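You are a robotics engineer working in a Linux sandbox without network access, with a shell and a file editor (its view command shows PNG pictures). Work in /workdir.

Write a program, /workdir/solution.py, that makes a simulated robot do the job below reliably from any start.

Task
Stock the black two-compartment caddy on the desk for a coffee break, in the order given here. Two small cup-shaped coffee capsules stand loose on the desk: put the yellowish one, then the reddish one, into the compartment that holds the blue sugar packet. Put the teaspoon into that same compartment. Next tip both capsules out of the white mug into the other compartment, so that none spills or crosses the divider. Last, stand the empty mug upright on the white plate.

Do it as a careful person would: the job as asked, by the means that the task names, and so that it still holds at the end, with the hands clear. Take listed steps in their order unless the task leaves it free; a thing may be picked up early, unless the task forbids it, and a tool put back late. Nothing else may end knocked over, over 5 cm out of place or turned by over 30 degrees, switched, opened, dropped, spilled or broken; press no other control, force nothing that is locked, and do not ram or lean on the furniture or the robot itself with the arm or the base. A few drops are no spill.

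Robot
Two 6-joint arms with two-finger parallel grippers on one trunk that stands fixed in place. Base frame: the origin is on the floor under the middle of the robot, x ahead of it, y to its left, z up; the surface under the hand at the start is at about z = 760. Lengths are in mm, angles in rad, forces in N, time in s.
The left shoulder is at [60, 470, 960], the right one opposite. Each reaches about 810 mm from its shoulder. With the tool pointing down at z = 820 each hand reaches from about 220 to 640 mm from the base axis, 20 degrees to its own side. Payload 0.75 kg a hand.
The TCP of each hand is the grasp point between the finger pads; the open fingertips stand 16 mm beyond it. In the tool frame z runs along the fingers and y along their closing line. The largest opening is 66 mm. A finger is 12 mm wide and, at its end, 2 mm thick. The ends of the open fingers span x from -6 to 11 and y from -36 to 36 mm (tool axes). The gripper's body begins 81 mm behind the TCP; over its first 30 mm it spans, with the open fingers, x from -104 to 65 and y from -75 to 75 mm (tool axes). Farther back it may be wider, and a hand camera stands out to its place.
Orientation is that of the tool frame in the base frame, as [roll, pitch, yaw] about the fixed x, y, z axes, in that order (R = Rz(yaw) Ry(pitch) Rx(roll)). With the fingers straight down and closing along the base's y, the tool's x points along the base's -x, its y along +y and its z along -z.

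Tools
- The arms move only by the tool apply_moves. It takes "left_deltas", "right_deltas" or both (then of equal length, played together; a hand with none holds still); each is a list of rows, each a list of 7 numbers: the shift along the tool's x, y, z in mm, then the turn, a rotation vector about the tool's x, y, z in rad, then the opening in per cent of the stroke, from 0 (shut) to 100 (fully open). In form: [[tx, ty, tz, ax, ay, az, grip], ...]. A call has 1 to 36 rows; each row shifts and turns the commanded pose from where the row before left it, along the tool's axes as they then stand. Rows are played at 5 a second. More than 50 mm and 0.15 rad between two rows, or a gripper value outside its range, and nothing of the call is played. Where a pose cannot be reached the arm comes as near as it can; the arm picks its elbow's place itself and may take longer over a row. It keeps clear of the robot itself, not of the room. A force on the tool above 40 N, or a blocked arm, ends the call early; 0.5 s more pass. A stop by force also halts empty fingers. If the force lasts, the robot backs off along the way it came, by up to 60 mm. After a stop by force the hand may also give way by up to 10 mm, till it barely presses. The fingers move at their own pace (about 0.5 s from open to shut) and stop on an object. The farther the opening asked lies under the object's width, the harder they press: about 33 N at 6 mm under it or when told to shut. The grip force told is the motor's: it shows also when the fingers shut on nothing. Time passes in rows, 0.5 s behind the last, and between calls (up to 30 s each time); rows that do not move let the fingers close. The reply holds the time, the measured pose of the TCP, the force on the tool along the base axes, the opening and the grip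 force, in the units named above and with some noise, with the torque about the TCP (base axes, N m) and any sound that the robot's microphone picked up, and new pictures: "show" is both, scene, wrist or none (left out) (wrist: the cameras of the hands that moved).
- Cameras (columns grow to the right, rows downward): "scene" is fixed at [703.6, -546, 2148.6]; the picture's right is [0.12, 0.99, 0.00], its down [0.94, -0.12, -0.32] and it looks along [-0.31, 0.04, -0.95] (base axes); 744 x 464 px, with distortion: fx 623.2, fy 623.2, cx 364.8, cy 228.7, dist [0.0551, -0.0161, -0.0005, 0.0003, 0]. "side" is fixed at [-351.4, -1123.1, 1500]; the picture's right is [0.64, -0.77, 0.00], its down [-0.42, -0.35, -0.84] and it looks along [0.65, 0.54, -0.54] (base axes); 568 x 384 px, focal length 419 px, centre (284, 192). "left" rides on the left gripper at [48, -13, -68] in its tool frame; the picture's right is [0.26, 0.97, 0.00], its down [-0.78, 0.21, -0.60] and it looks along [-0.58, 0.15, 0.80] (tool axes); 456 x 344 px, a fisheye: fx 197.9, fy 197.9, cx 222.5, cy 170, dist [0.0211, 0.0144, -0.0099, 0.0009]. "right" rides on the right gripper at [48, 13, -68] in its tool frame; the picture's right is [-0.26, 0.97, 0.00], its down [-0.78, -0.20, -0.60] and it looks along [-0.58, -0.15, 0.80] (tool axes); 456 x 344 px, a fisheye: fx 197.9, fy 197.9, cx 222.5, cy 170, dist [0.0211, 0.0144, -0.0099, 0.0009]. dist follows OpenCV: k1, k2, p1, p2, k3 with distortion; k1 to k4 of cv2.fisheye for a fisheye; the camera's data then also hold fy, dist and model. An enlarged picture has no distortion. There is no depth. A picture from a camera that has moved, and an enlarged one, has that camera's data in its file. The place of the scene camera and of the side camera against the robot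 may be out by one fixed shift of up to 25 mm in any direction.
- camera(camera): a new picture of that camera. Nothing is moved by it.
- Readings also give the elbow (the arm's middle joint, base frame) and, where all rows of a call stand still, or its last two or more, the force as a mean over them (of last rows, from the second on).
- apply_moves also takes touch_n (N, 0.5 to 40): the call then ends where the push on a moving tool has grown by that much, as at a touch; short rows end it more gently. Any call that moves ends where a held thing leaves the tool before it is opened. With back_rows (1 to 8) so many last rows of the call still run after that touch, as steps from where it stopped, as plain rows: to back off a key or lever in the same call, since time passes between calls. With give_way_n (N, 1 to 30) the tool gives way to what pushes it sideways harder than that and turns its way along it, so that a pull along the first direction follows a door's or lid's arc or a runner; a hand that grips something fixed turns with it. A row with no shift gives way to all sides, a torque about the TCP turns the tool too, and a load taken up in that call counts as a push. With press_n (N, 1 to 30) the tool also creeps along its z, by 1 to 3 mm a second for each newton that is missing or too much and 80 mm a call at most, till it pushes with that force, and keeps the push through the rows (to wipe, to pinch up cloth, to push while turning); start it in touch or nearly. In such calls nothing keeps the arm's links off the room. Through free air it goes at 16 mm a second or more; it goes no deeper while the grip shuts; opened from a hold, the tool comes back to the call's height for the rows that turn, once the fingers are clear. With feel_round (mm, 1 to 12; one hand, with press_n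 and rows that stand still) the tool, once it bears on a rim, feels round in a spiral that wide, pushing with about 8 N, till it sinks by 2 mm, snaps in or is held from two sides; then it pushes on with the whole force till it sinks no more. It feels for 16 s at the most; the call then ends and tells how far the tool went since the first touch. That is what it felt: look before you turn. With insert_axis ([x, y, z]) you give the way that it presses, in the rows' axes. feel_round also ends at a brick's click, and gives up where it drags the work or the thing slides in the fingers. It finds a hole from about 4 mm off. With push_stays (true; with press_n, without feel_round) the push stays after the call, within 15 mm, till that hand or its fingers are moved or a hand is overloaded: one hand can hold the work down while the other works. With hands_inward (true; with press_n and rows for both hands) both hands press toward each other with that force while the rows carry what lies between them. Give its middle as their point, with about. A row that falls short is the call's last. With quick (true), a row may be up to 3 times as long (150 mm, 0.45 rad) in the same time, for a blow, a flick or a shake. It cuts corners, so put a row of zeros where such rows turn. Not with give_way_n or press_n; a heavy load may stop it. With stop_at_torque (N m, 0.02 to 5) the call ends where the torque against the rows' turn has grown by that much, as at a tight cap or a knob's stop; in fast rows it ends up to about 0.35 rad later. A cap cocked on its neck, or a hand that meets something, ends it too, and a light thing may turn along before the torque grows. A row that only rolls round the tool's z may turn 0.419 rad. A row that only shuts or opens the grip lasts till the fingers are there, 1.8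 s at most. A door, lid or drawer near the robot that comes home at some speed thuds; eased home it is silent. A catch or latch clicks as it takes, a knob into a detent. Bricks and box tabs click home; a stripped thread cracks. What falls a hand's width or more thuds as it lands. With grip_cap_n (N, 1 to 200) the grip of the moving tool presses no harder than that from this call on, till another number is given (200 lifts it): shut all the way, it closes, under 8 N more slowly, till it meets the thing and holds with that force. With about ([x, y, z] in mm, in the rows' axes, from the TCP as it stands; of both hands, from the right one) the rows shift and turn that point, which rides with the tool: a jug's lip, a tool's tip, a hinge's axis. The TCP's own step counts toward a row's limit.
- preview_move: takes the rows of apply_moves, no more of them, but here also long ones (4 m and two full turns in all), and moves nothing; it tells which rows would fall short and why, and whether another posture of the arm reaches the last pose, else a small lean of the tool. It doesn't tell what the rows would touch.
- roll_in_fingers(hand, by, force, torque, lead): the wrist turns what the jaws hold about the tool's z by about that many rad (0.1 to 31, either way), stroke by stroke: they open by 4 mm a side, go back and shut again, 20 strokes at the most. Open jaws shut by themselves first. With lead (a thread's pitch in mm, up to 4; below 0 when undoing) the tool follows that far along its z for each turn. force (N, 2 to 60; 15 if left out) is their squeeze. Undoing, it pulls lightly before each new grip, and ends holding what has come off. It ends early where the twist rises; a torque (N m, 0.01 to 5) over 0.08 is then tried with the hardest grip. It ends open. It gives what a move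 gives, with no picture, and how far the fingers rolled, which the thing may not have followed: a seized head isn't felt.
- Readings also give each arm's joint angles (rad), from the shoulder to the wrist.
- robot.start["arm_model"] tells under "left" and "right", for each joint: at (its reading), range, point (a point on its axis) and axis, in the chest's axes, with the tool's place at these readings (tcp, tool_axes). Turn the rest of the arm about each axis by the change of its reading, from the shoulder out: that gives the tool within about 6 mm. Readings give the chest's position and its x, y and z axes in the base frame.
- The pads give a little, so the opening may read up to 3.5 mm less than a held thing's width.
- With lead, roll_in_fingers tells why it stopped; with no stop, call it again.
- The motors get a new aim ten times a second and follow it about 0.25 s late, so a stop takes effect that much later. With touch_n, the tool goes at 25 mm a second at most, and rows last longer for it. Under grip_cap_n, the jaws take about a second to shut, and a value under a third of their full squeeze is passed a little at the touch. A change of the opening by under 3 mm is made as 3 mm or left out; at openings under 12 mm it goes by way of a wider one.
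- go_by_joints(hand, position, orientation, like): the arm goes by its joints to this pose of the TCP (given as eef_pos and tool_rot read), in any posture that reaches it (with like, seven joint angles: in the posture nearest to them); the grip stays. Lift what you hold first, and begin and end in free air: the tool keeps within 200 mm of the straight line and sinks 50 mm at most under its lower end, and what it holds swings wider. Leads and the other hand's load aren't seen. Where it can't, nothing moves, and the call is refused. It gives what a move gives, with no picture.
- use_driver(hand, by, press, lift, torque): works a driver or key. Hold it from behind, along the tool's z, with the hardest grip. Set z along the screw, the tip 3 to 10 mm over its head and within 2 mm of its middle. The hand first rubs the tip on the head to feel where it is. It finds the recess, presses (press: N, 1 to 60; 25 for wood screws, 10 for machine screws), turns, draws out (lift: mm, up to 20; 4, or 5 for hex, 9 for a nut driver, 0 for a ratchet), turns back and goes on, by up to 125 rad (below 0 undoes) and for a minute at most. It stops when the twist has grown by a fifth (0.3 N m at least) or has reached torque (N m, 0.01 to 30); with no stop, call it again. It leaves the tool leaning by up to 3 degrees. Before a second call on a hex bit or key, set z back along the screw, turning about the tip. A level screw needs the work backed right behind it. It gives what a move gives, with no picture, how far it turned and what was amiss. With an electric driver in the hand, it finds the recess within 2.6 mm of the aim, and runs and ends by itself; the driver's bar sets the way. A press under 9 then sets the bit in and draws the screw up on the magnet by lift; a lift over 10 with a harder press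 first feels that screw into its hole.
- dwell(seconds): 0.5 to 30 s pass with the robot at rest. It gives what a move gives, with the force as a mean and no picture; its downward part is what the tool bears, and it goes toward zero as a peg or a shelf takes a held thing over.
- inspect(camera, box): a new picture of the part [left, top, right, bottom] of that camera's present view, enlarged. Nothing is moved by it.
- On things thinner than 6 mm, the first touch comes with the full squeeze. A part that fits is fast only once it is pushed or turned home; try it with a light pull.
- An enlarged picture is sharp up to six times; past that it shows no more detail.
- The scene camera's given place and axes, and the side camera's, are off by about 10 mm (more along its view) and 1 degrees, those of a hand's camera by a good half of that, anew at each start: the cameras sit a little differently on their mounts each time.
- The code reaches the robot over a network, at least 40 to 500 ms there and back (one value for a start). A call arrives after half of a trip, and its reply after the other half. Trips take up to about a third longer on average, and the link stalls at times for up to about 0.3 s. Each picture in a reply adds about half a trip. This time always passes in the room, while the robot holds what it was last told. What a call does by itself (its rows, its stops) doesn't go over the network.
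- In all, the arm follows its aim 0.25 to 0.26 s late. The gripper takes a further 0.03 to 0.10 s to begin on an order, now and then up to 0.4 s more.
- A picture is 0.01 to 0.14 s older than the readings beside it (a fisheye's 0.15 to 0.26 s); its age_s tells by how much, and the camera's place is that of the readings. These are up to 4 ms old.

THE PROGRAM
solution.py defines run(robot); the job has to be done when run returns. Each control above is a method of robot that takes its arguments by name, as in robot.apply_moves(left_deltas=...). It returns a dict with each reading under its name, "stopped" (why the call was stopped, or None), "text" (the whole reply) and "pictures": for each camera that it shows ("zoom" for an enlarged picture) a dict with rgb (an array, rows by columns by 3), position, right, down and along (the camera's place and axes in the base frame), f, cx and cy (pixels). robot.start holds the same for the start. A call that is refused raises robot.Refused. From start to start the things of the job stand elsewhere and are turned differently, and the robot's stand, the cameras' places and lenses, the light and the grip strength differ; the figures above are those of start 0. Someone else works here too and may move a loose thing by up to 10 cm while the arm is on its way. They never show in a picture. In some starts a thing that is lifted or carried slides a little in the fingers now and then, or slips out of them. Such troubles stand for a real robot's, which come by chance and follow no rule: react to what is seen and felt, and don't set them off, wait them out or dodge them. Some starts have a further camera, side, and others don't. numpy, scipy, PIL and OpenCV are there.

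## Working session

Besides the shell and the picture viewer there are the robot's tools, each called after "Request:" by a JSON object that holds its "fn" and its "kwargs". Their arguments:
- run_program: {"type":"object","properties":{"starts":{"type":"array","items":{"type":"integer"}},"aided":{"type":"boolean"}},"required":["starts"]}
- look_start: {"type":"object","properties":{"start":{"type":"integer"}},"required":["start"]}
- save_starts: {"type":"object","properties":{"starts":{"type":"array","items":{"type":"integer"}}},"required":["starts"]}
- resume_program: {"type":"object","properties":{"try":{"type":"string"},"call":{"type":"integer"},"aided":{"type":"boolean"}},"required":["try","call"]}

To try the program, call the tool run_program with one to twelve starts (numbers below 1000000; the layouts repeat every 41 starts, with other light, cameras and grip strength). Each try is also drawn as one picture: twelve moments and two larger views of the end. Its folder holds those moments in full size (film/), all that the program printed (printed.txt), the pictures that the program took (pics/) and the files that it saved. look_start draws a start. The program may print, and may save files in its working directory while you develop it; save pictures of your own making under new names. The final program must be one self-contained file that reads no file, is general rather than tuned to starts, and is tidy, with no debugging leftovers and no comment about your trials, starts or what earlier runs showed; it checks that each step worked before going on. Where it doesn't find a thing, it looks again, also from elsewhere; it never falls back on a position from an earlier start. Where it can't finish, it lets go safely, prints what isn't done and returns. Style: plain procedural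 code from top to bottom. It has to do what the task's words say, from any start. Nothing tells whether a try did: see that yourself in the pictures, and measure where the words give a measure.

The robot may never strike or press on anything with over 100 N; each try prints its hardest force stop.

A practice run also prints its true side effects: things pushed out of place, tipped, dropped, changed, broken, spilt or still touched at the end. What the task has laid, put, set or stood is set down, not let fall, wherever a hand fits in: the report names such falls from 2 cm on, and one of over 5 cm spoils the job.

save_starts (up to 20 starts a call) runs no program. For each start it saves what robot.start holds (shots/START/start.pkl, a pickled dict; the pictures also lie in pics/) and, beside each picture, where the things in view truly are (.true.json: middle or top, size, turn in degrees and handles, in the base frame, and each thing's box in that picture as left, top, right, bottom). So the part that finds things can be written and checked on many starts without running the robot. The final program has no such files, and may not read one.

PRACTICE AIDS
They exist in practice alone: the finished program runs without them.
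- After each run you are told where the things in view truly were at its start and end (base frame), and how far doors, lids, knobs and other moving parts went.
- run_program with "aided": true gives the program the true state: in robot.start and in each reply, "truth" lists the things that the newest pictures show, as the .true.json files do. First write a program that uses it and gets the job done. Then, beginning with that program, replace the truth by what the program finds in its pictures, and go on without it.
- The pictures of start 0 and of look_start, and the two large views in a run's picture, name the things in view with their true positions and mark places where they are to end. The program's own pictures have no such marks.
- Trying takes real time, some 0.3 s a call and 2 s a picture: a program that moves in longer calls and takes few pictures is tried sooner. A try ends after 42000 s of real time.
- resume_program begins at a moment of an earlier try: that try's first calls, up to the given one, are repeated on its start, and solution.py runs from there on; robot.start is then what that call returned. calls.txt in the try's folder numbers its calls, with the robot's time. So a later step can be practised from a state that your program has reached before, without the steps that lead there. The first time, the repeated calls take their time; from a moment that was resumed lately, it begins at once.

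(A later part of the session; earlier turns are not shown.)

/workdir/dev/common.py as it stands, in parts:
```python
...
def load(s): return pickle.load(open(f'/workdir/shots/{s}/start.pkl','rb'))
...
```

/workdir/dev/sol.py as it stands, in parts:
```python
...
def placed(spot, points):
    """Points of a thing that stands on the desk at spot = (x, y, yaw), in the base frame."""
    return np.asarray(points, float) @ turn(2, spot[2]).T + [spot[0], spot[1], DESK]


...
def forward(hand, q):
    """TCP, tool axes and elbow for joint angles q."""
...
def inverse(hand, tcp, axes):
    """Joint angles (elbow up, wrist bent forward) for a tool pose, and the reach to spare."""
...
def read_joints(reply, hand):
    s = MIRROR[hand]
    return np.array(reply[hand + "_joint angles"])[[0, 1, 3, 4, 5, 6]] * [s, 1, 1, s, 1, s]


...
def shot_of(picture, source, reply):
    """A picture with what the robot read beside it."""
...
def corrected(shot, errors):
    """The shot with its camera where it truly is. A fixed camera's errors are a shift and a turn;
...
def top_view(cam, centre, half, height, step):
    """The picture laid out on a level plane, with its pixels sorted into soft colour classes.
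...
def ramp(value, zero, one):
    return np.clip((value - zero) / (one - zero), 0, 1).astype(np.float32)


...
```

Request:
{"fn": "run_program", "kwargs": {"starts": [50,55,72,61,45], "aided": true}}

```text
start 50: the program ran to its end; ended at 91 s after 38 calls; force stops 0; side effects: none; picture: runs/012_start50/film.png
truly, at the start (base frame, mm): coffee capsule middle [298.0, 114.0, 773.0], turned 124.0 degrees; caddy top [406.0, -77.0, 764.0], turned -179.0 degrees; coffee capsule middle [407.0, 222.0, 773.0], turned 74.0 degrees; teaspoon middle [289.0, 220.0, 767.0], turned -71.0 degrees; coffee mug middle [253.0, -358.0, 807.0], turned -179.0 degrees; caddy top [408.0, -194.0, 764.0], turned -179.0 degrees; coffee capsule middle [288.0, -357.0, 780.0], turned -179.0 degrees; coffee capsule middle [254.0, -358.0, 780.0], turned -179.0 degrees; used plate middle [412.0, -455.0, 770.0], turned -179.0 degrees; sewing start key middle [548.0, 387.0, 950.0], slid to -0.0 (shut 0.0, open 3.0); presser foot lever middle [591.0, 435.0, 965.0], turned to 0.1 degrees (shut 0.0, open 50.0); needle bar middle [579.0, 388.0, 898.0], slid to 0.3 (shut 0.0, open 22.0); bobbin cover middle [537.0, 387.0, 830.0], slid to 0.0 (shut 0.0, open 28.0); wound bobbin middle [548.0, 387.0, 822.0], turned -179.0 degrees; presser foot middle [588.0, 388.0, 848.0], slid to -0.0 (shut 0.0, open 6.0)
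truly, at the end (base frame, mm): coffee capsule middle [298.0, 140.0, 773.0], turned 123.0 degrees; caddy top [406.0, -77.0, 764.0], turned -179.0 degrees; coffee capsule middle [407.0, 222.0, 773.0], turned 74.0 degrees; teaspoon middle [289.0, 220.0, 767.0], turned -71.0 degrees; coffee mug middle [253.0, -358.0, 807.0], turned -179.0 degrees; caddy top [408.0, -194.0, 764.0], turned -179.0 degrees; coffee capsule middle [288.0, -357.0, 780.0], turned -179.0 degrees; coffee capsule middle [254.0, -358.0, 780.0], turned -179.0 degrees; used plate middle [412.0, -455.0, 770.0], turned -179.0 degrees; thread spool middle [494.0, 96.0, 787.0], turned -136.0 degrees; empty bobbin middle [487.0, 176.0, 766.0], turned -179.0 degrees; sewing machine switch middle [525.0, 82.0, 795.0], turned to -0.0 degrees (shut 0.0, open 20.0); sewing speed dial middle [539.0, 114.0, 875.0], turned to 0.0 degrees (shut 0.0, open 70.0); stitch selector middle [539.0, 114.0, 965.0], turned to 0.0 degrees (shut 0.0, open 70.0); carry caddy middle [407.0, -135.0, 865.0], turned -179.0 degrees; food packet middle [516.0, -75.0, 832.0], turned -179.0 degrees
truly, parts that move: sewing start key slides from 0 (shut) to 3 (open) mm: -0 at the start, -0 to -0 on the way, -0 at the end; presser foot lever turns from 0 (shut) to 50 (open) degrees: 0.1 at the start, 0.1 to 0.1 on the way, 0.1 at the end; needle bar slides from 0 (shut) to 22 (open) mm: 0.3 at the start, 0.3 to 0.3 on the way, 0.3 at the end; bobbin cover slides from 0 (shut) to 28 (open) mm: 0 at the start, 0 to 0 on the way, 0 at the end; presser foot slides from 0 (shut) to 6 (open) mm: -0 at the start, -0 to -0 on the way, -0 at the end; charger contact 1 slides from 0 (shut) to 4 (open) mm: -0 at the start, -0 to -0 on the way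, -0 at the end; charger contact 2 slides from 0 (shut) to 4 (open) mm: -0 at the start, -0 to -0 on the way, -0 at the end; charger contact 3 slides from 0 (shut) to 4 (open) mm: -0 at the start, -0 to -0 on the way, -0 at the end
ution.py", line 970, in straight
    follow(world, hand, np.unwrap(np.vstack([now, way]), axis=0), pace, **options)
    ~~~~~~^^^^^^^^^^^^^^^^^^^^^^^^^^^^^^^^^^^^^^^^^^^^^^^^^^^^^^^^^^^^^^^^^^^^^^^^
  File "solution.py", line 955, in follow
    raise Trouble(reply["stopped"])
<run_path>.Trouble: stopped in row 7 (left hand): the held thing left the tool; the commanded pose is now the measured one

start 55: the program ran to its end; ended at 223 s after 101 calls; force stops 0; side effects: none; picture: runs/012_start55/film.png
truly, at the start (base frame, mm): coffee capsule middle [507.0, -503.0, 773.0], turned -55.0 degrees; caddy top [520.0, -728.0, 764.0], turned 128.0 degrees; coffee capsule middle [611.0, -616.0, 773.0], turned -38.0 degrees; teaspoon middle [753.0, -409.0, 767.0], turned -84.0 degrees; coffee mug middle [203.0, -775.0, 807.0], turned 128.0 degrees; caddy top [428.0, -800.0, 764.0], turned 128.0 degrees; coffee capsule middle [225.0, -803.0, 780.0], turned 128.0 degrees; coffee capsule middle [204.0, -776.0, 780.0], turned 128.0 degrees; used plate middle [96.0, -941.0, 770.0], turned -78.0 degrees
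truly, at the end (base frame, mm): coffee capsule middle [527.0, -576.0, 773.0], turned -56.0 degrees; caddy top [520.0, -728.0, 764.0], turned 128.0 degrees; coffee capsule middle [445.0, -648.0, 777.0], turned -9.0 degrees; teaspoon middle [758.0, -407.0, 767.0], turned -93.0 degrees; coffee mug middle [76.0, -926.0, 814.0], turned 140.0 degrees; caddy top [428.0, -800.0, 764.0], turned 128.0 degrees; coffee capsule middle [486.0, -886.0, 777.0], turned -96.0 degrees; coffee capsule middle [327.0, -700.0, 777.0], turned -46.0 degrees; used plate middle [96.0, -941.0, 770.0], turned -78.0 degrees
truly, parts that move: handwheel turns from 0 (shut) to 360 (open) degrees: -0 at the start, -0 to -0 on the way, -0 at the end; stitch selector turns from 0 (shut) to 70 (open) degrees: 0 at the start, 0 to 0 on the way, 0 at the end; winder spindle turns from 0 (shut) to 360 (open) degrees: 0 at the start, 0 to 0 on the way, 0 at the end; sewing speed dial turns from 0 (shut) to 70 (open) degrees: 0 at the start, 0 to 0 on the way, 0 at the end; charger contact 1 slides from 0 (shut) to 4 (open) mm: -0 at the start, -0 to -0 on the way, -0 at the end; charger contact 2 slides from 0 (shut) to 4 (open) mm: -0 at the start, -0 to -0 on the way, -0 at the end; letter scale tare button slides from 0 (shut) to 2 (open) mm: -0 at the start, -0 to -0 on the way, -0 at the end; charger contact 3 slides from 0 (shut) to 4 (open) mm: -0 at the start, -0 to -0 on the way, -0 at the end

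start 72: the program ran to its end; ended at 151 s after 76 calls; force stops 1, the hardest at 40 N; side effects: coffee mug is still touched; picture: runs/012_start72/film.png
truly, at the start (base frame, mm): coffee capsule middle [487.0, -541.0, 773.0], turned -172.0 degrees; caddy top [466.0, -797.0, 764.0], turned 142.0 degrees; coffee capsule middle [582.0, -568.0, 773.0], turned 176.0 degrees; teaspoon middle [646.0, -461.0, 767.0], turned -77.0 degrees; coffee mug middle [169.0, -918.0, 807.0], turned 142.0 degrees; caddy top [393.0, -889.0, 764.0], turned 142.0 degrees; coffee capsule middle [170.0, -918.0, 780.0], turned 142.0 degrees; used plate middle [112.0, -1117.0, 770.0], turned -169.0 degrees
truly, at the end (base frame, mm): coffee capsule middle [404.0, -769.0, 777.0], turned -125.0 degrees; caddy top [466.0, -797.0, 764.0], turned 142.0 degrees; coffee capsule middle [460.0, -815.0, 777.0], turned -131.0 degrees; teaspoon middle [426.0, -745.0, 771.0], turned 142.0 degrees; coffee mug middle [292.0, -1010.0, 1002.0], turned -143.0 degrees; caddy top [393.0, -889.0, 764.0], turned 142.0 degrees; coffee capsule middle [327.0, -997.0, 980.0], turned -143.0 degrees; coffee capsule middle [300.0, -1017.0, 978.0], turned -142.0 degrees; used plate middle [112.0, -1117.0, 770.0], turned -169.0 degrees; carry caddy middle [430.0, -843.0, 865.0], turned 142.0 degrees; food packet middle [552.0, -865.0, 832.0], turned 142.0 degrees; battery charger middle [239.0, -1303.0, 776.0], turned -128.0 degrees; letter scale tare button middle [439.0, -1289.0, 779.0], slid to -0.0 (shut 0.0, open 2.0); thread spool middle [671.0, -1146.0, 1227.0], turned -139.0 degrees; handwheel middle [705.0, -833.0, 975.0], turned to -0.0 degrees (shut 0.0, open 360.0)
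truly, parts that move: stitch selector turns from 0 (shut) to 70 (open) degrees: 0 at the start, 0 to 0 on the way, 0 at the end; handwheel turns from 0 (shut) to 360 (open) degrees: -0 at the start, -0 to -0 on the way, -0 at the end; winder spindle turns from 0 (shut) to 360 (open) degrees: 0 at the start, 0 to 0 on the way, 0 at the end; sewing speed dial turns from 0 (shut) to 70 (open) degrees: 0 at the start, 0 to 0 on the way, 0 at the end; sewing machine switch turns from 0 (shut) to 20 (open) degrees: -0 at the start, -0 to -0 on the way, -0 at the end; letter scale tare button slides from 0 (shut) to 2 (open) mm: -0 at the start, -0 to -0 on the way, -0 at the end; bobbin cover slides from 0 (shut) to 28 (open) mm: 0 at the start, 0 to 0 on the way, 0 at the end; sewing start key slides from 0 (shut) to 3 (open) mm: -0 at the start, -0 to -0 on the way, -0 at the end
5 if world["arms"][hand]["holds"] else 35)
    ~~~~~~^^^^^^^^^^^^^^^^^^^^^^^^^^^^^^^^^^^^^^^^^^^^^^^^^^^^^^^^^^^^^^^^^^^^^^^^^^^^^^^^^^^^^^
  File "solution.py", line 955, in follow
    raise Trouble(reply["stopped"])
<run_path>.Trouble: stopped in row 17 (right hand): the force on the tool passed its limit at 40 N (the readings are from after the stop); the commanded pose is now the measured one

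start 61: the program ran to its end; ended at 159 s after 89 calls; force stops 1, the hardest at 40 N; side effects: coffee mug is still touched; picture: runs/012_start61/film.png
truly, at the start (base frame, mm): coffee capsule middle [505.0, -286.0, 773.0], turned -36.0 degrees; caddy top [485.0, -401.0, 764.0], turned -176.0 degrees; coffee capsule middle [444.0, -296.0, 773.0], turned 71.0 degrees; teaspoon middle [447.0, -31.0, 767.0], turned -124.0 degrees; coffee mug middle [347.0, -690.0, 807.0], turned -176.0 degrees; caddy top [493.0, -518.0, 764.0], turned -176.0 degrees; coffee capsule middle [382.0, -688.0, 780.0], turned -176.0 degrees; coffee capsule middle [348.0, -690.0, 780.0], turned -176.0 degrees; used plate middle [544.0, -738.0, 770.0], turned -175.0 degrees; sharpener crank middle [308.0, 536.0, 801.0], turned to 0.0 degrees (shut 0.0, open 360.0); blunt pencil middle [323.0, 461.0, 763.0], turned -175.0 degrees; shavings drawer middle [290.0, 589.0, 780.0], slid to 0.0 (shut 0.0, open 60.0); blunt pencil middle [325.0, 436.0, 763.0], turned -176.0 degrees; stitch selector middle [606.0, -204.0, 965.0], turned to 0.0 degrees (shut 0.0, open 70.0)
truly, at the end (base frame, mm): coffee capsule middle [418.0, -421.0, 777.0], turned -27.0 degrees; caddy top [485.0, -401.0, 764.0], turned -176.0 degrees; coffee capsule middle [474.0, -421.0, 777.0], turned -122.0 degrees; teaspoon middle [433.0, -387.0, 771.0], turned -176.0 degrees; coffee mug middle [638.0, -647.0, 990.0], turned 86.0 degrees; caddy top [493.0, -518.0, 764.0], turned -176.0 degrees; coffee capsule middle [635.0, -533.0, 777.0], turned 141.0 degrees; coffee capsule middle [566.0, -543.0, 777.0], turned 149.0 degrees; used plate middle [544.0, -738.0, 770.0], turned -175.0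 degrees; carry caddy middle [489.0, -460.0, 865.0], turned -176.0 degrees; food packet middle [595.0, -394.0, 832.0], turned -176.0 degrees; letter scale tare button middle [797.0, -784.0, 779.0], slid to -0.0 (shut 0.0, open 2.0); charger contact 1 middle [685.0, -894.0, 790.0], slid to -0.0 (shut 0.0, open 4.0); sharpener crank middle [308.0, 536.0, 801.0], turned to 0.0 degrees (shut 0.0, open 360.0); thread spool middle [872.0, -522.0, 1227.0], turned -96.0 degrees; battery charger middle [658.0, -929.0, 776.0], turned -86.0 degrees
truly, parts that move: sharpener crank turns from 0 (shut) to 360 (open) degrees: 0 at the start, 0 to 0 on the way, 0 at the end; shavings drawer slides from 0 (shut) to 60 (open) mm: 0 at the start, 0 to 0 on the way, 0 at the end; stitch selector turns from 0 (shut) to 70 (open) degrees: 0 at the start, 0 to 0 on the way, 0 at the end; handwheel turns from 0 (shut) to 360 (open) degrees: -0 at the start, -0 to -0 on the way, -0 at the end; winder spindle turns from 0 (shut) to 360 (open) degrees: 0 at the start, 0 to 0 on the way, 0 at the end; charger contact 3 slides from 0 (shut) to 4 (open) mm: -0 at the start, -0 to -0 on the way, -0 at the end; letter scale tare button slides from 0 (shut) to 2 (open) mm: -0 at the start, -0 to -0 on the way, -0 at the end; charger contact 2 slides from 0 (shut) to 4 (open) mm: -0 at the start, -0 to -0 on the way, -0 at the end
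5 if world["arms"][hand]["holds"] else 35)
    ~~~~~~^^^^^^^^^^^^^^^^^^^^^^^^^^^^^^^^^^^^^^^^^^^^^^^^^^^^^^^^^^^^^^^^^^^^^^^^^^^^^^^^^^^^^^
  File "solution.py", line 955, in follow
    raise Trouble(reply["stopped"])
<run_path>.Trouble: stopped in row 22 (right hand): the force on the tool passed its limit at 40 N (the readings are from after the stop); the commanded pose is now the measured one

start 45: the program ran to its end; ended at 194 s after 102 calls; force stops 0; side effects: none; picture: runs/012_start45/film.png
truly, at the start (base frame, mm): coffee capsule middle [644.0, -616.0, 773.0], turned -134.0 degrees; caddy top [564.0, -701.0, 764.0], turned 132.0 degrees; coffee capsule middle [731.0, -597.0, 773.0], turned -153.0 degrees; teaspoon middle [671.0, -370.0, 767.0], turned 41.0 degrees; coffee mug middle [251.0, -770.0, 807.0], turned 132.0 degrees; caddy top [477.0, -780.0, 764.0], turned 132.0 degrees; coffee capsule middle [275.0, -796.0, 780.0], turned 132.0 degrees; coffee capsule middle [252.0, -771.0, 780.0], turned 132.0 degrees; used plate middle [177.0, -961.0, 770.0], turned 58.0 degrees
truly, at the end (base frame, mm): coffee capsule middle [513.0, -672.0, 777.0], turned 176.0 degrees; caddy top [564.0, -701.0, 764.0], turned 132.0 degrees; coffee capsule middle [658.0, -605.0, 773.0], turned -152.0 degrees; teaspoon middle [520.0, -633.0, 771.0], turned -51.0 degrees; coffee mug middle [161.0, -945.0, 814.0], turned 124.0 degrees; caddy top [477.0, -780.0, 764.0], turned 132.0 degrees; coffee capsule middle [433.0, -761.0, 777.0], turned 96.0 degrees; coffee capsule middle [414.0, -662.0, 777.0], turned -54.0 degrees; used plate middle [177.0, -961.0, 770.0], turned 58.0 degrees
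truly, parts that move: handwheel turns from 0 (shut) to 360 (open) degrees: -0 at the start, -0 to -0 on the way, -0 at the end; stitch selector turns from 0 (shut) to 70 (open) degrees: 0 at the start, 0 to 0 on the way, 0 at the end; winder spindle turns from 0 (shut) to 360 (open) degrees: 0 at the start, 0 to 0 on the way, 0 at the end; sewing speed dial turns from 0 (shut) to 70 (open) degrees: 0 at the start, 0 to 0 on the way, 0 at the end; letter scale tare button slides from 0 (shut) to 2 (open) mm: -0 at the start, -0 to -0 on the way, -0 at the end; charger contact 1 slides from 0 (shut) to 4 (open) mm: -0 at the start, -0 to -0 on the way, -0 at the end; charger contact 2 slides from 0 (shut) to 4 (open) mm: -0 at the start, -0 to -0 on the way, -0 at the end; charger contact 3 slides from 0 (shut) to 4 (open) mm: -0 at the start, -0 to -0 on the way, -0 at the end
```

```bash
cd /workdir && cat > dev/lg.sh <<'E'
#!/bin/sh
# lg.sh run from to : log lines of calls from..to
awk -v a=$2 -v b=$3 '/^[0-9]/{n=$1} n>=a&&n<=b' /workdir/runs/$1/log.txt | grep -v '^ *File\|^ *~\|^Trace' | cut -c1-170 | sed 's/straight:[0-9]*<//;s/travel:[0-9]*</T /;s/look:[0-9]*</L /;s/array//g;s/, /,/g'
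E
chmod +x dev/lg.sh; grep -h "  calibrate " runs/012*/log.txt | sed 's/array//g'; dev/lg.sh 012_start50 29 38 | head -24; echo; dev/lg.sh 012_start55 15 23;  dev/lg.sh 012_start55 44 54; echo;  dev/lg.sh 012_start72 73 76 | head -5; dev/lg.sh 012_start61 87 89 | head -4; echo; dev/lg.sh 012_start45 30 38
```

```text
    calibrate [(([ 0.94, -0.11, -0.4 , -3.9 ,  1.24,  2.41]), ([ 6.76,  7.82, -5.04]), ([0.25, 0.4 , 0.02]))]
    calibrate [(([ 0.48, -0.22,  0.06,  0.81, -1.44,  3.78]), ([-3.33,  1.54, -0.4 ]), ([ 0.02, -0.42,  0.05])), (([ 0.61, -0.02,  0.26, -0.59,  0.82,  2.91]), ([-0.31,  6.85,  6.79]), ([-0.59, -0.9 ,  0.  ]))]
    calibrate [(([-0.28, -0.46,  0.61,  0.89, -0.73, -1.46]), ([  4.76,  -0.82, -14.02]), ([-0.03, -0.05, -0.  ]))]
    calibrate [(([ 0.39,  0.55, -0.58,  2.15,  0.5 ,  0.67]), ([-1.77,  3.11, -1.57]), ([ 0.01, -0.01, -0.02]))]
    calibrate [(([ 1.13, -0.16, -0.05, -2.74, -1.83, -1.18]), ([ 3.9 , -0.4 , -0.58]), ([-0.13,  0.06, -0.01]))]
29 T calibrate:1035 l t62 rows7 at[29,84,391] gap65.9/0N F[13,-21,7]
30 calibrate:1036<get_bearings:1052
    calibrate [(([ 0.48,-0.22, 0.06, 0.81,-1.44, 3.78]),([-3.33, 1.54,-0.4 ]),([ 0.02,-0.42, 0.05])),(([ 0.61,-0.02, 0.26,-0.59, 0.82,
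    spot_small ('yellow capsule','scene',[(0.96,[-106,249]),(0.35,[386,212])])
    spot_small ('red capsule','scene',[(0.91,[5,357]),(0.7,[218,674])])
    spot_small ('teaspoon','scene',[(0.8,[-115,359]),(0.51,[-209,-457])])
    plan_capsule_grasp cost 0.21 slack 25 [-107,248,24] [ 1.26 -0.37 -0.03]
    plan_capsule_grasp cost 0.05 slack 37 [-106,248,24] [-1.57 -0.14  0.  ]
    plan_capsule_release cost 0.47 slack 11 [-80,53,34] [-82.94  41.96  -0.24   0.24  -0.02   0.01]
    plan_capsule_release cost 0.62 slack 10 [-85,48,32] [-85.13  37.67   0.15   0.3    0.08   0.  ]
31 T take_small:1077 l t79 rows20 at[-105,257,98] gap65.9/0N F[11,-14,-5]
32 L take_small:1078
33 enlarge:1002<take_small:1078
    spot_small ('yellow capsule','left',[(0.88,[-105,254]),(0.01,[-108,234])])
    plan_capsule_grasp cost 0.05 slack 37 [-105,253,24] [-1.57 -0.14  0.  ]
34 take_small:1084 l t82 rows5 at[-102,257,58] gap58.1/0N F[2,-4,7]
35 take_small:1085 l t84 rows6 at[-105,256,23] gap58.1/0N F[-5,10,5]
36 settle:978 l t86 rows2 at[-104,253,23] gap58.1/0N F[-8,13,5]
37 take_small:1088 l t88 rows7 at[-105,250,23] gap28.1/8N F[0,-3,-1]
38 take_small:1090 l t91 rows7 at[-107,265,92] gap4.7/0N F[-3,4,-1] STOP stopped in row 7 (left hand): the held thing left the tool; the commanded pose i
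    try: _run(_Spy(robot))
    take_small(world,name)
    straight(world,hand,plan["above"],axes)
    follow(world,hand,np.unwrap(np.vstack([now,way]),axis=0),pace,**options)

15 calibrate:1036<get_bearings:1052
    calibrate [(([-0.28,-0.46, 0.61, 0.89,-0.73,-1.46]),([  4.76, -0.82,-14.02]),([-0.03,-0.05,-0.  ]))]
    spot_small ('yellow capsule','scene',[(0.94,[-187,184]),(0.42,[99,-513])])
    spot_small ('red capsule','scene',[(0.93,[-34,199]),(0.75,[-70,415])])
    spot_small ('teaspoon','scene',[(0.8,[-112,438]),(0.3,[-233,177])])
    plan_capsule_grasp cost 0.05 slack 37 [-187,188,23] [ 0.52  0.14 -0.01]
16 T take_small:1077 r t46 rows19 at[-185,201,98] gap66.1/0N F[4,0,6]
17 L take_small:1078
18 enlarge:1002<take_small:1078
    spot_small ('yellow capsule','right',[(0.92,[-190,186]),(0.0,[-169,51])])
    plan_capsule_grasp cost 0.04 slack 37 [-189,190,23] [ 0.52  0.14 -0.01]
19 take_small:1084 r t50 rows5 at[-189,194,53] gap58.0/0N F[3,1,6]
20 take_small:1085 r t52 rows5 at[-189,191,23] gap58.0/0N F[4,0,5]
21 take_small:1088 r t54 rows7 at[-189,188,20] gap28.7/0N F[17,0,-5]
22 take_small:1090 r t57 rows8 at[-188,198,89] gap0.0/11N F[-1,-1,-8]
    plan_capsule_release cost 0.55 slack 10 [-52,47,27] [-51.31  42.07  -0.2    0.28  -0.15   0.  ]
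23 T take_small:1092 r t62 rows16 at[-54,48,169] gap0.0/11N F[21,-7,1]
44 take_small:1097 r t102 rows6 at[-106,55,31] gap31.0/9N F[3,0,9]
45 set_fingers:983<take_small:1099 r t104 rows4 at[-106,56,31] gap46.1/0N F[3,-2,1]
46 take_small:1102 r t107 rows9 at[-110,54,164] gap46.1/0N F[-2,0,-9]
47 L take_small:1103
48 enlarge:1002<take_small:1103
49 L take_small:1104
    plan_spoon_grasp cost 1.24 slack 17 [-127,438,18] [ -0.2    0.11  -0.24   0.62 -14.23]
50 T take_small:1077 r t115 rows23 at[-157,409,78] gap66.1/0N F[-21,-5,3]
51 L take_small:1078
52 enlarge:1002<take_small:1078
    spot_small ('teaspoon','right',[(0.81,[-108,437]),(0.21,[-142,454])])
    plan_spoon_grasp cost 1.37 slack 12 [-123,439,18] [ -0.2    0.11  -0.24   0.62 -14.23]
53 take_small:1084 r t122 rows5 at[-136,425,48] gap42.0/0N F[-21,-4,5]
54 take_small:1085 r t124 rows5 at[-124,440,25] gap29.9/0N F[-23,-3,7]

73 set_fingers:983<empty_mug:1120 r t144 rows6 at[-153,-257,81] gap6.8/33N F[3,-17,-1]
74 empty_mug:1123 r t146 rows8 at[-158,-253,125] gap6.8/33N F[-1,2,-13]
75 L empty_mug:1124
76 T empty_mug:1129 r t151 rows27 at[12,-219,288] gap6.8/33N F[-6,34,-15] STOP stopped in row 17 (right hand): the force on the tool passed its limit at 40 N
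    try: _run(_Spy(robot))
87 empty_mug:1135 r t153 rows17 at[194,-7,274] gap5.1/24N F[-28,3,-8]
88 L empty_mug:1136
89 T empty_mug:1139 r t159 rows30 at[99,-201,256] gap5.1/24N F[-29,12,-15] STOP stopped in row 22 (right hand): the force on the tool passed its limit at 40 
    try: _run(_Spy(robot))

30 enlarge:1002<take_small:1103
31 L take_small:1104
    plan_capsule_grasp cost 0.50 slack 21 [29,249,24] [-0.61 -0.65  0.01]
32 T take_small:1077 r t68 rows18 at[-12,240,79] gap66.0/0N F[24,-1,-6]
33 L take_small:1078
34 enlarge:1002<take_small:1078
    spot_small ('red capsule','right',[(0.03,[65,233]),(0.0,[42,117])])
    plan_capsule_grasp cost 1.76 slack 4 [61,232,24] [-0.61 -0.65  0.01]
35 take_small:1084 r t71 rows7 at[42,229,53] gap57.9/0N F[-25,5,3]
36 take_small:1085 r t73 rows6 at[62,232,24] gap57.9/0N F[-30,6,5]
37 take_small:1088 r t76 rows7 at[63,231,23] gap24.9/0N F[-12,3,3]
38 take_small:1090 r t78 rows7 at[18,220,73] gap0.0/16N F[25,-4,-6]
    plan_capsule_release cost 0.73 slack 10 [-116,57,35] [-123.71   44.36   -0.17    0.25    0.25    2.55]
```

```bash
cd /workdir/dev && cat > lib.py <<'E'
from common import *
import sol as S,time
def log(r): return pickle.load(open(glob.glob(f'/workdir/runs/{r}/log.pkl')[0],'rb'))
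def I(a): return np.round(a).astype(int).tolist()
def jac(h,q):
    p,R,_=S.forward(h,q);P,RR,_=S.forward(h,q+1e-5*np.eye(6))
    return np.r_[(P-p).T/1e-2,Rot.from_matrix(RR@R.T).as_rotvec().T/1e-5]
def shots(L):
    "call number -> (shot, state)"
    last=L['start'];out={}
    for c in L['calls']:
        if 'right_eef_pos' in c['reply']: last=c['reply']
        for k,p in c['reply']['pictures'].items():
            out[c['n']]=(S.shot_of(p,c['kw'].get('camera',k),last),dict(c['state'],reply=last))
    return out
def moves(L,names=('coffee capsule','teaspoon','coffee mug','used plate')):
    seen=set()
    for c in [dict(n=0,reply=L['start'],st='')]+L['calls']:
        for t in c['reply'].get('truth',[]):
            k=(t['name'],tuple(np.round(np.array(t.get('centre',[0]))/2)))
            if t['name'] in names and k not in seen:
                seen.add(k)
                if c['n']: yield c['n'],t['name'][-7:],I(t['centre']),t['yaw'],t['tilt']
E
cat > f1.py <<'E'
from lib import *
for r in ('012_start50','012_start55','012_start45'):
    print(r,[m for m in moves(log(r)) if m[0]<40 and m[2][2]<800])
for r in ('011_start2','012_start50','012_start55','012_start45','012_start61','012_start72'):
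    L=log(r);T=[]
    for c in L['calls']:
        if 'right_eef_pos' in c['reply']:
            rp=c['reply'];q=S.read_joints(rp,'right');T.append(np.r_[jac('right',q).T@np.r_[rp['right_wrist_force'],rp['right_torque']],c['state']['arms']['right']['holds']=='mug'])
            if rp['stopped'] and 'force' in rp['stopped']: print('stop',q,S.inverse('right',*S.forward('right',q)[:2])[1],T[-1])
    T=np.array(T)
    for m in (0,1):
        if (T[:,6]==m).any(): print(r,m,np.percentile(T[T[:,6]==m,:6],3,0),np.percentile(T[T[:,6]==m,:6],97,0))
E
python3 f1.py; cd ..; dev/lg.sh 012_start55 55 57
```

```text
012_start50 [(37, 'capsule', [301, 114, 774], 125.0, 0), (38, 'capsule', [298, 140, 773], 123.0, 0)]
012_start55 [(19, 'capsule', [527, -576, 773], -56.0, 0), (38, 'capsule', [610, -616, 774], -34.0, 1)]
012_start45 [(20, 'capsule', [645, -616, 774], -135.0, 0), (26, 'capsule', [511, -672, 783], 175.0, 17), (27, 'capsule', [513, -672, 777], 176.0, 0), (32, 'capsule', [674, -603, 773], -151.0, 0), (33, 'capsule', [658, -605, 773], -152.0, 0)]
011_start2 0 [-1.66 -2.96 -3.95 -0.31 -2.66 -0.1 ] [0.78 3.73 4.7  0.72 3.36 0.09]
011_start2 1 [-1.63 -3.87 -4.75 -0.53 -3.84 -0.09] [0.55 5.2  3.44 0.43 1.51 0.08]
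012_start50 0 [-0.32 -2.41 -4.92 -0.69 -2.9  -0.1 ] [1.05 2.4  5.97 0.59 3.31 0.06]
012_start55 0 [-1.46 -4.64 -6.7  -0.51 -4.77 -0.08] [1.64 4.12 6.14 0.62 4.45 0.08]
012_start55 1 [-1.85 -6.09 -3.5  -0.59 -0.43 -0.08] [0.32 3.76 6.14 1.14 3.5  0.11]
012_start45 0 [-1.79 -3.49 -6.06 -0.65 -4.46 -0.19] [1.94 3.85 5.83 0.74 4.86 0.07]
012_start45 1 [-1.29 -6.68 -5.85 -0.54 -1.53 -0.09] [0.6  4.13 6.08 1.17 3.46 0.11]
stop [-0.38  0.78  0.51  0.14  1.73 -1.62] 7.264776413119307 [ 0.84  6.66  8.03 -0.31  6.25  0.02  1.  ]
012_start61 0 [-1.26 -3.19 -4.92 -0.41 -2.94 -0.06] [0.94 4.15 7.01 0.75 5.21 0.08]
012_start61 1 [-3.66 -3.56 -4.03 -1.57 -4.3  -0.06] [2.49 6.29 7.81 0.52 5.96 0.03]
stop [-1.34  0.74  0.61  0.62  1.49  1.52] 12.997870056454076 [ 4.74  5.61  7.98 -0.47  7.   -0.05  1.  ]
012_start72 0 [-2.1  -3.75 -5.96 -0.55 -4.28 -0.1 ] [1.89 4.31 6.52 0.57 4.97 0.11]
012_start72 1 [-0.33  5.62  4.56 -0.54  0.78 -0.05] [ 4.58  6.    7.88 -0.47  6.81  0.02]
55 take_small:1088 r t127 rows9 at[-123,442,25] gap0.0/26N F[-19,-4,8]
56 take_small:1090 r t130 rows7 at[-156,408,59] gap0.0/25N F[26,4,-8]
    plan_spoon_release cost 2.67 slack 4 [-67,79,44] [-66.75  79.33   0.48   0.    -0.03  -0.05   3.66]
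57 T take_small:1092 r t139 rows35 at[-67,76,192] gap0.0/26N F[17,-6,2]
```

```bash
cd /workdir/dev
cat > f2.py <<'E'
from lib import *
ims=[];FF=[]
for r in ('012_start55','012_start45','012_start61','012_start72','011_start2'):
    L=log(r);sh=shots(L)
    for c in L['calls']:
        if 'right_eef_pos' in c['reply']:
            q=S.read_joints(c['reply'],'right');p,R,_=S.forward('right',q);FF.append([S.inverse('right',p,R)[1],np.linalg.norm(c['reply']['right_wrist_force']),c['state']['arms']['right']['holds']=='mug'])
        if c['k']=='inspect' and (c['st'][1].endswith('1103') and r[-2:] in('61','72') or c['kw']['camera']=='scene'):
            s,w=sh[c['n']];cam=S.corrected(s,w['errors']);cd=w['spots']['caddy']
            v=S.top_view(cam,S.placed(cd,[-40,0 if s['source']=='scene' else 50,0]),140,14,1)
            sg=1.5;li=cv2.GaussianBlur(v['light'],(0,0),.7);from scipy import ndimage as nd
            bg=cv2.resize(nd.median_filter(li[::3,::3],21),li.shape[::-1])
            g=lambda a:(np.clip(a,0,1)*255).astype(np.uint8);t=cv2.GaussianBlur(v['tint'],(0,0),sg)
            ims.append(np.hstack([g((v['rgb'][...,::-1]/255)**.6),g(np.dstack([S.ramp(li-bg,.1,.6)*v['seen']*.8+S.ramp(t,.15,.4)*0,S.ramp(li-bg,.1,.6)*v['seen']*.5+S.ramp(t,-.15,-.4),S.ramp(abs(t),.15,.4)]))]))
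while len(ims)%3: ims.append(ims[0]*0)
cv2.imwrite('../pics/t.png',np.vstack([np.hstack(ims[i:i+3]) for i in range(0,len(ims),3)]))
FF=np.array(FF)
for a,b in ((0,15),(15,25),(25,35),(35,50),(50,80),(80,150),(150,500)):
    print(a,b,[np.round(FF[(FF[:,0]>a)&(FF[:,0]<b)&(FF[:,2]==m),1].max(initial=0)) for m in (0,1)])
E
python3 f2.py; grep -h "heard" ../runs/012*/log.txt | cut -c1-120
```

```text
0 15 [np.float64(0.0), np.float64(37.0)]
15 25 [np.float64(13.0), np.float64(0.0)]
25 35 [np.float64(30.0), np.float64(0.0)]
35 50 [np.float64(33.0), np.float64(0.0)]
50 80 [np.float64(28.0), np.float64(32.0)]
80 150 [np.float64(24.0), np.float64(21.0)]
150 500 [np.float64(18.0), np.float64(18.0)]
88 empty_mug:1132 r t171 rows6 at[-101, -59, 253] gap4.6/29N F[-7, 4, 5] [heard: thud, thud]
84 empty_mug:1132 r t191 rows6 at[-87, -67, 258] gap4.9/33N F[-9, 5, 6] [heard: thud]
78 empty_mug:1132 r t145 rows6 at[144, -43, 277] gap5.1/24N F[5, -1, 3] [heard: thud, thud]
```

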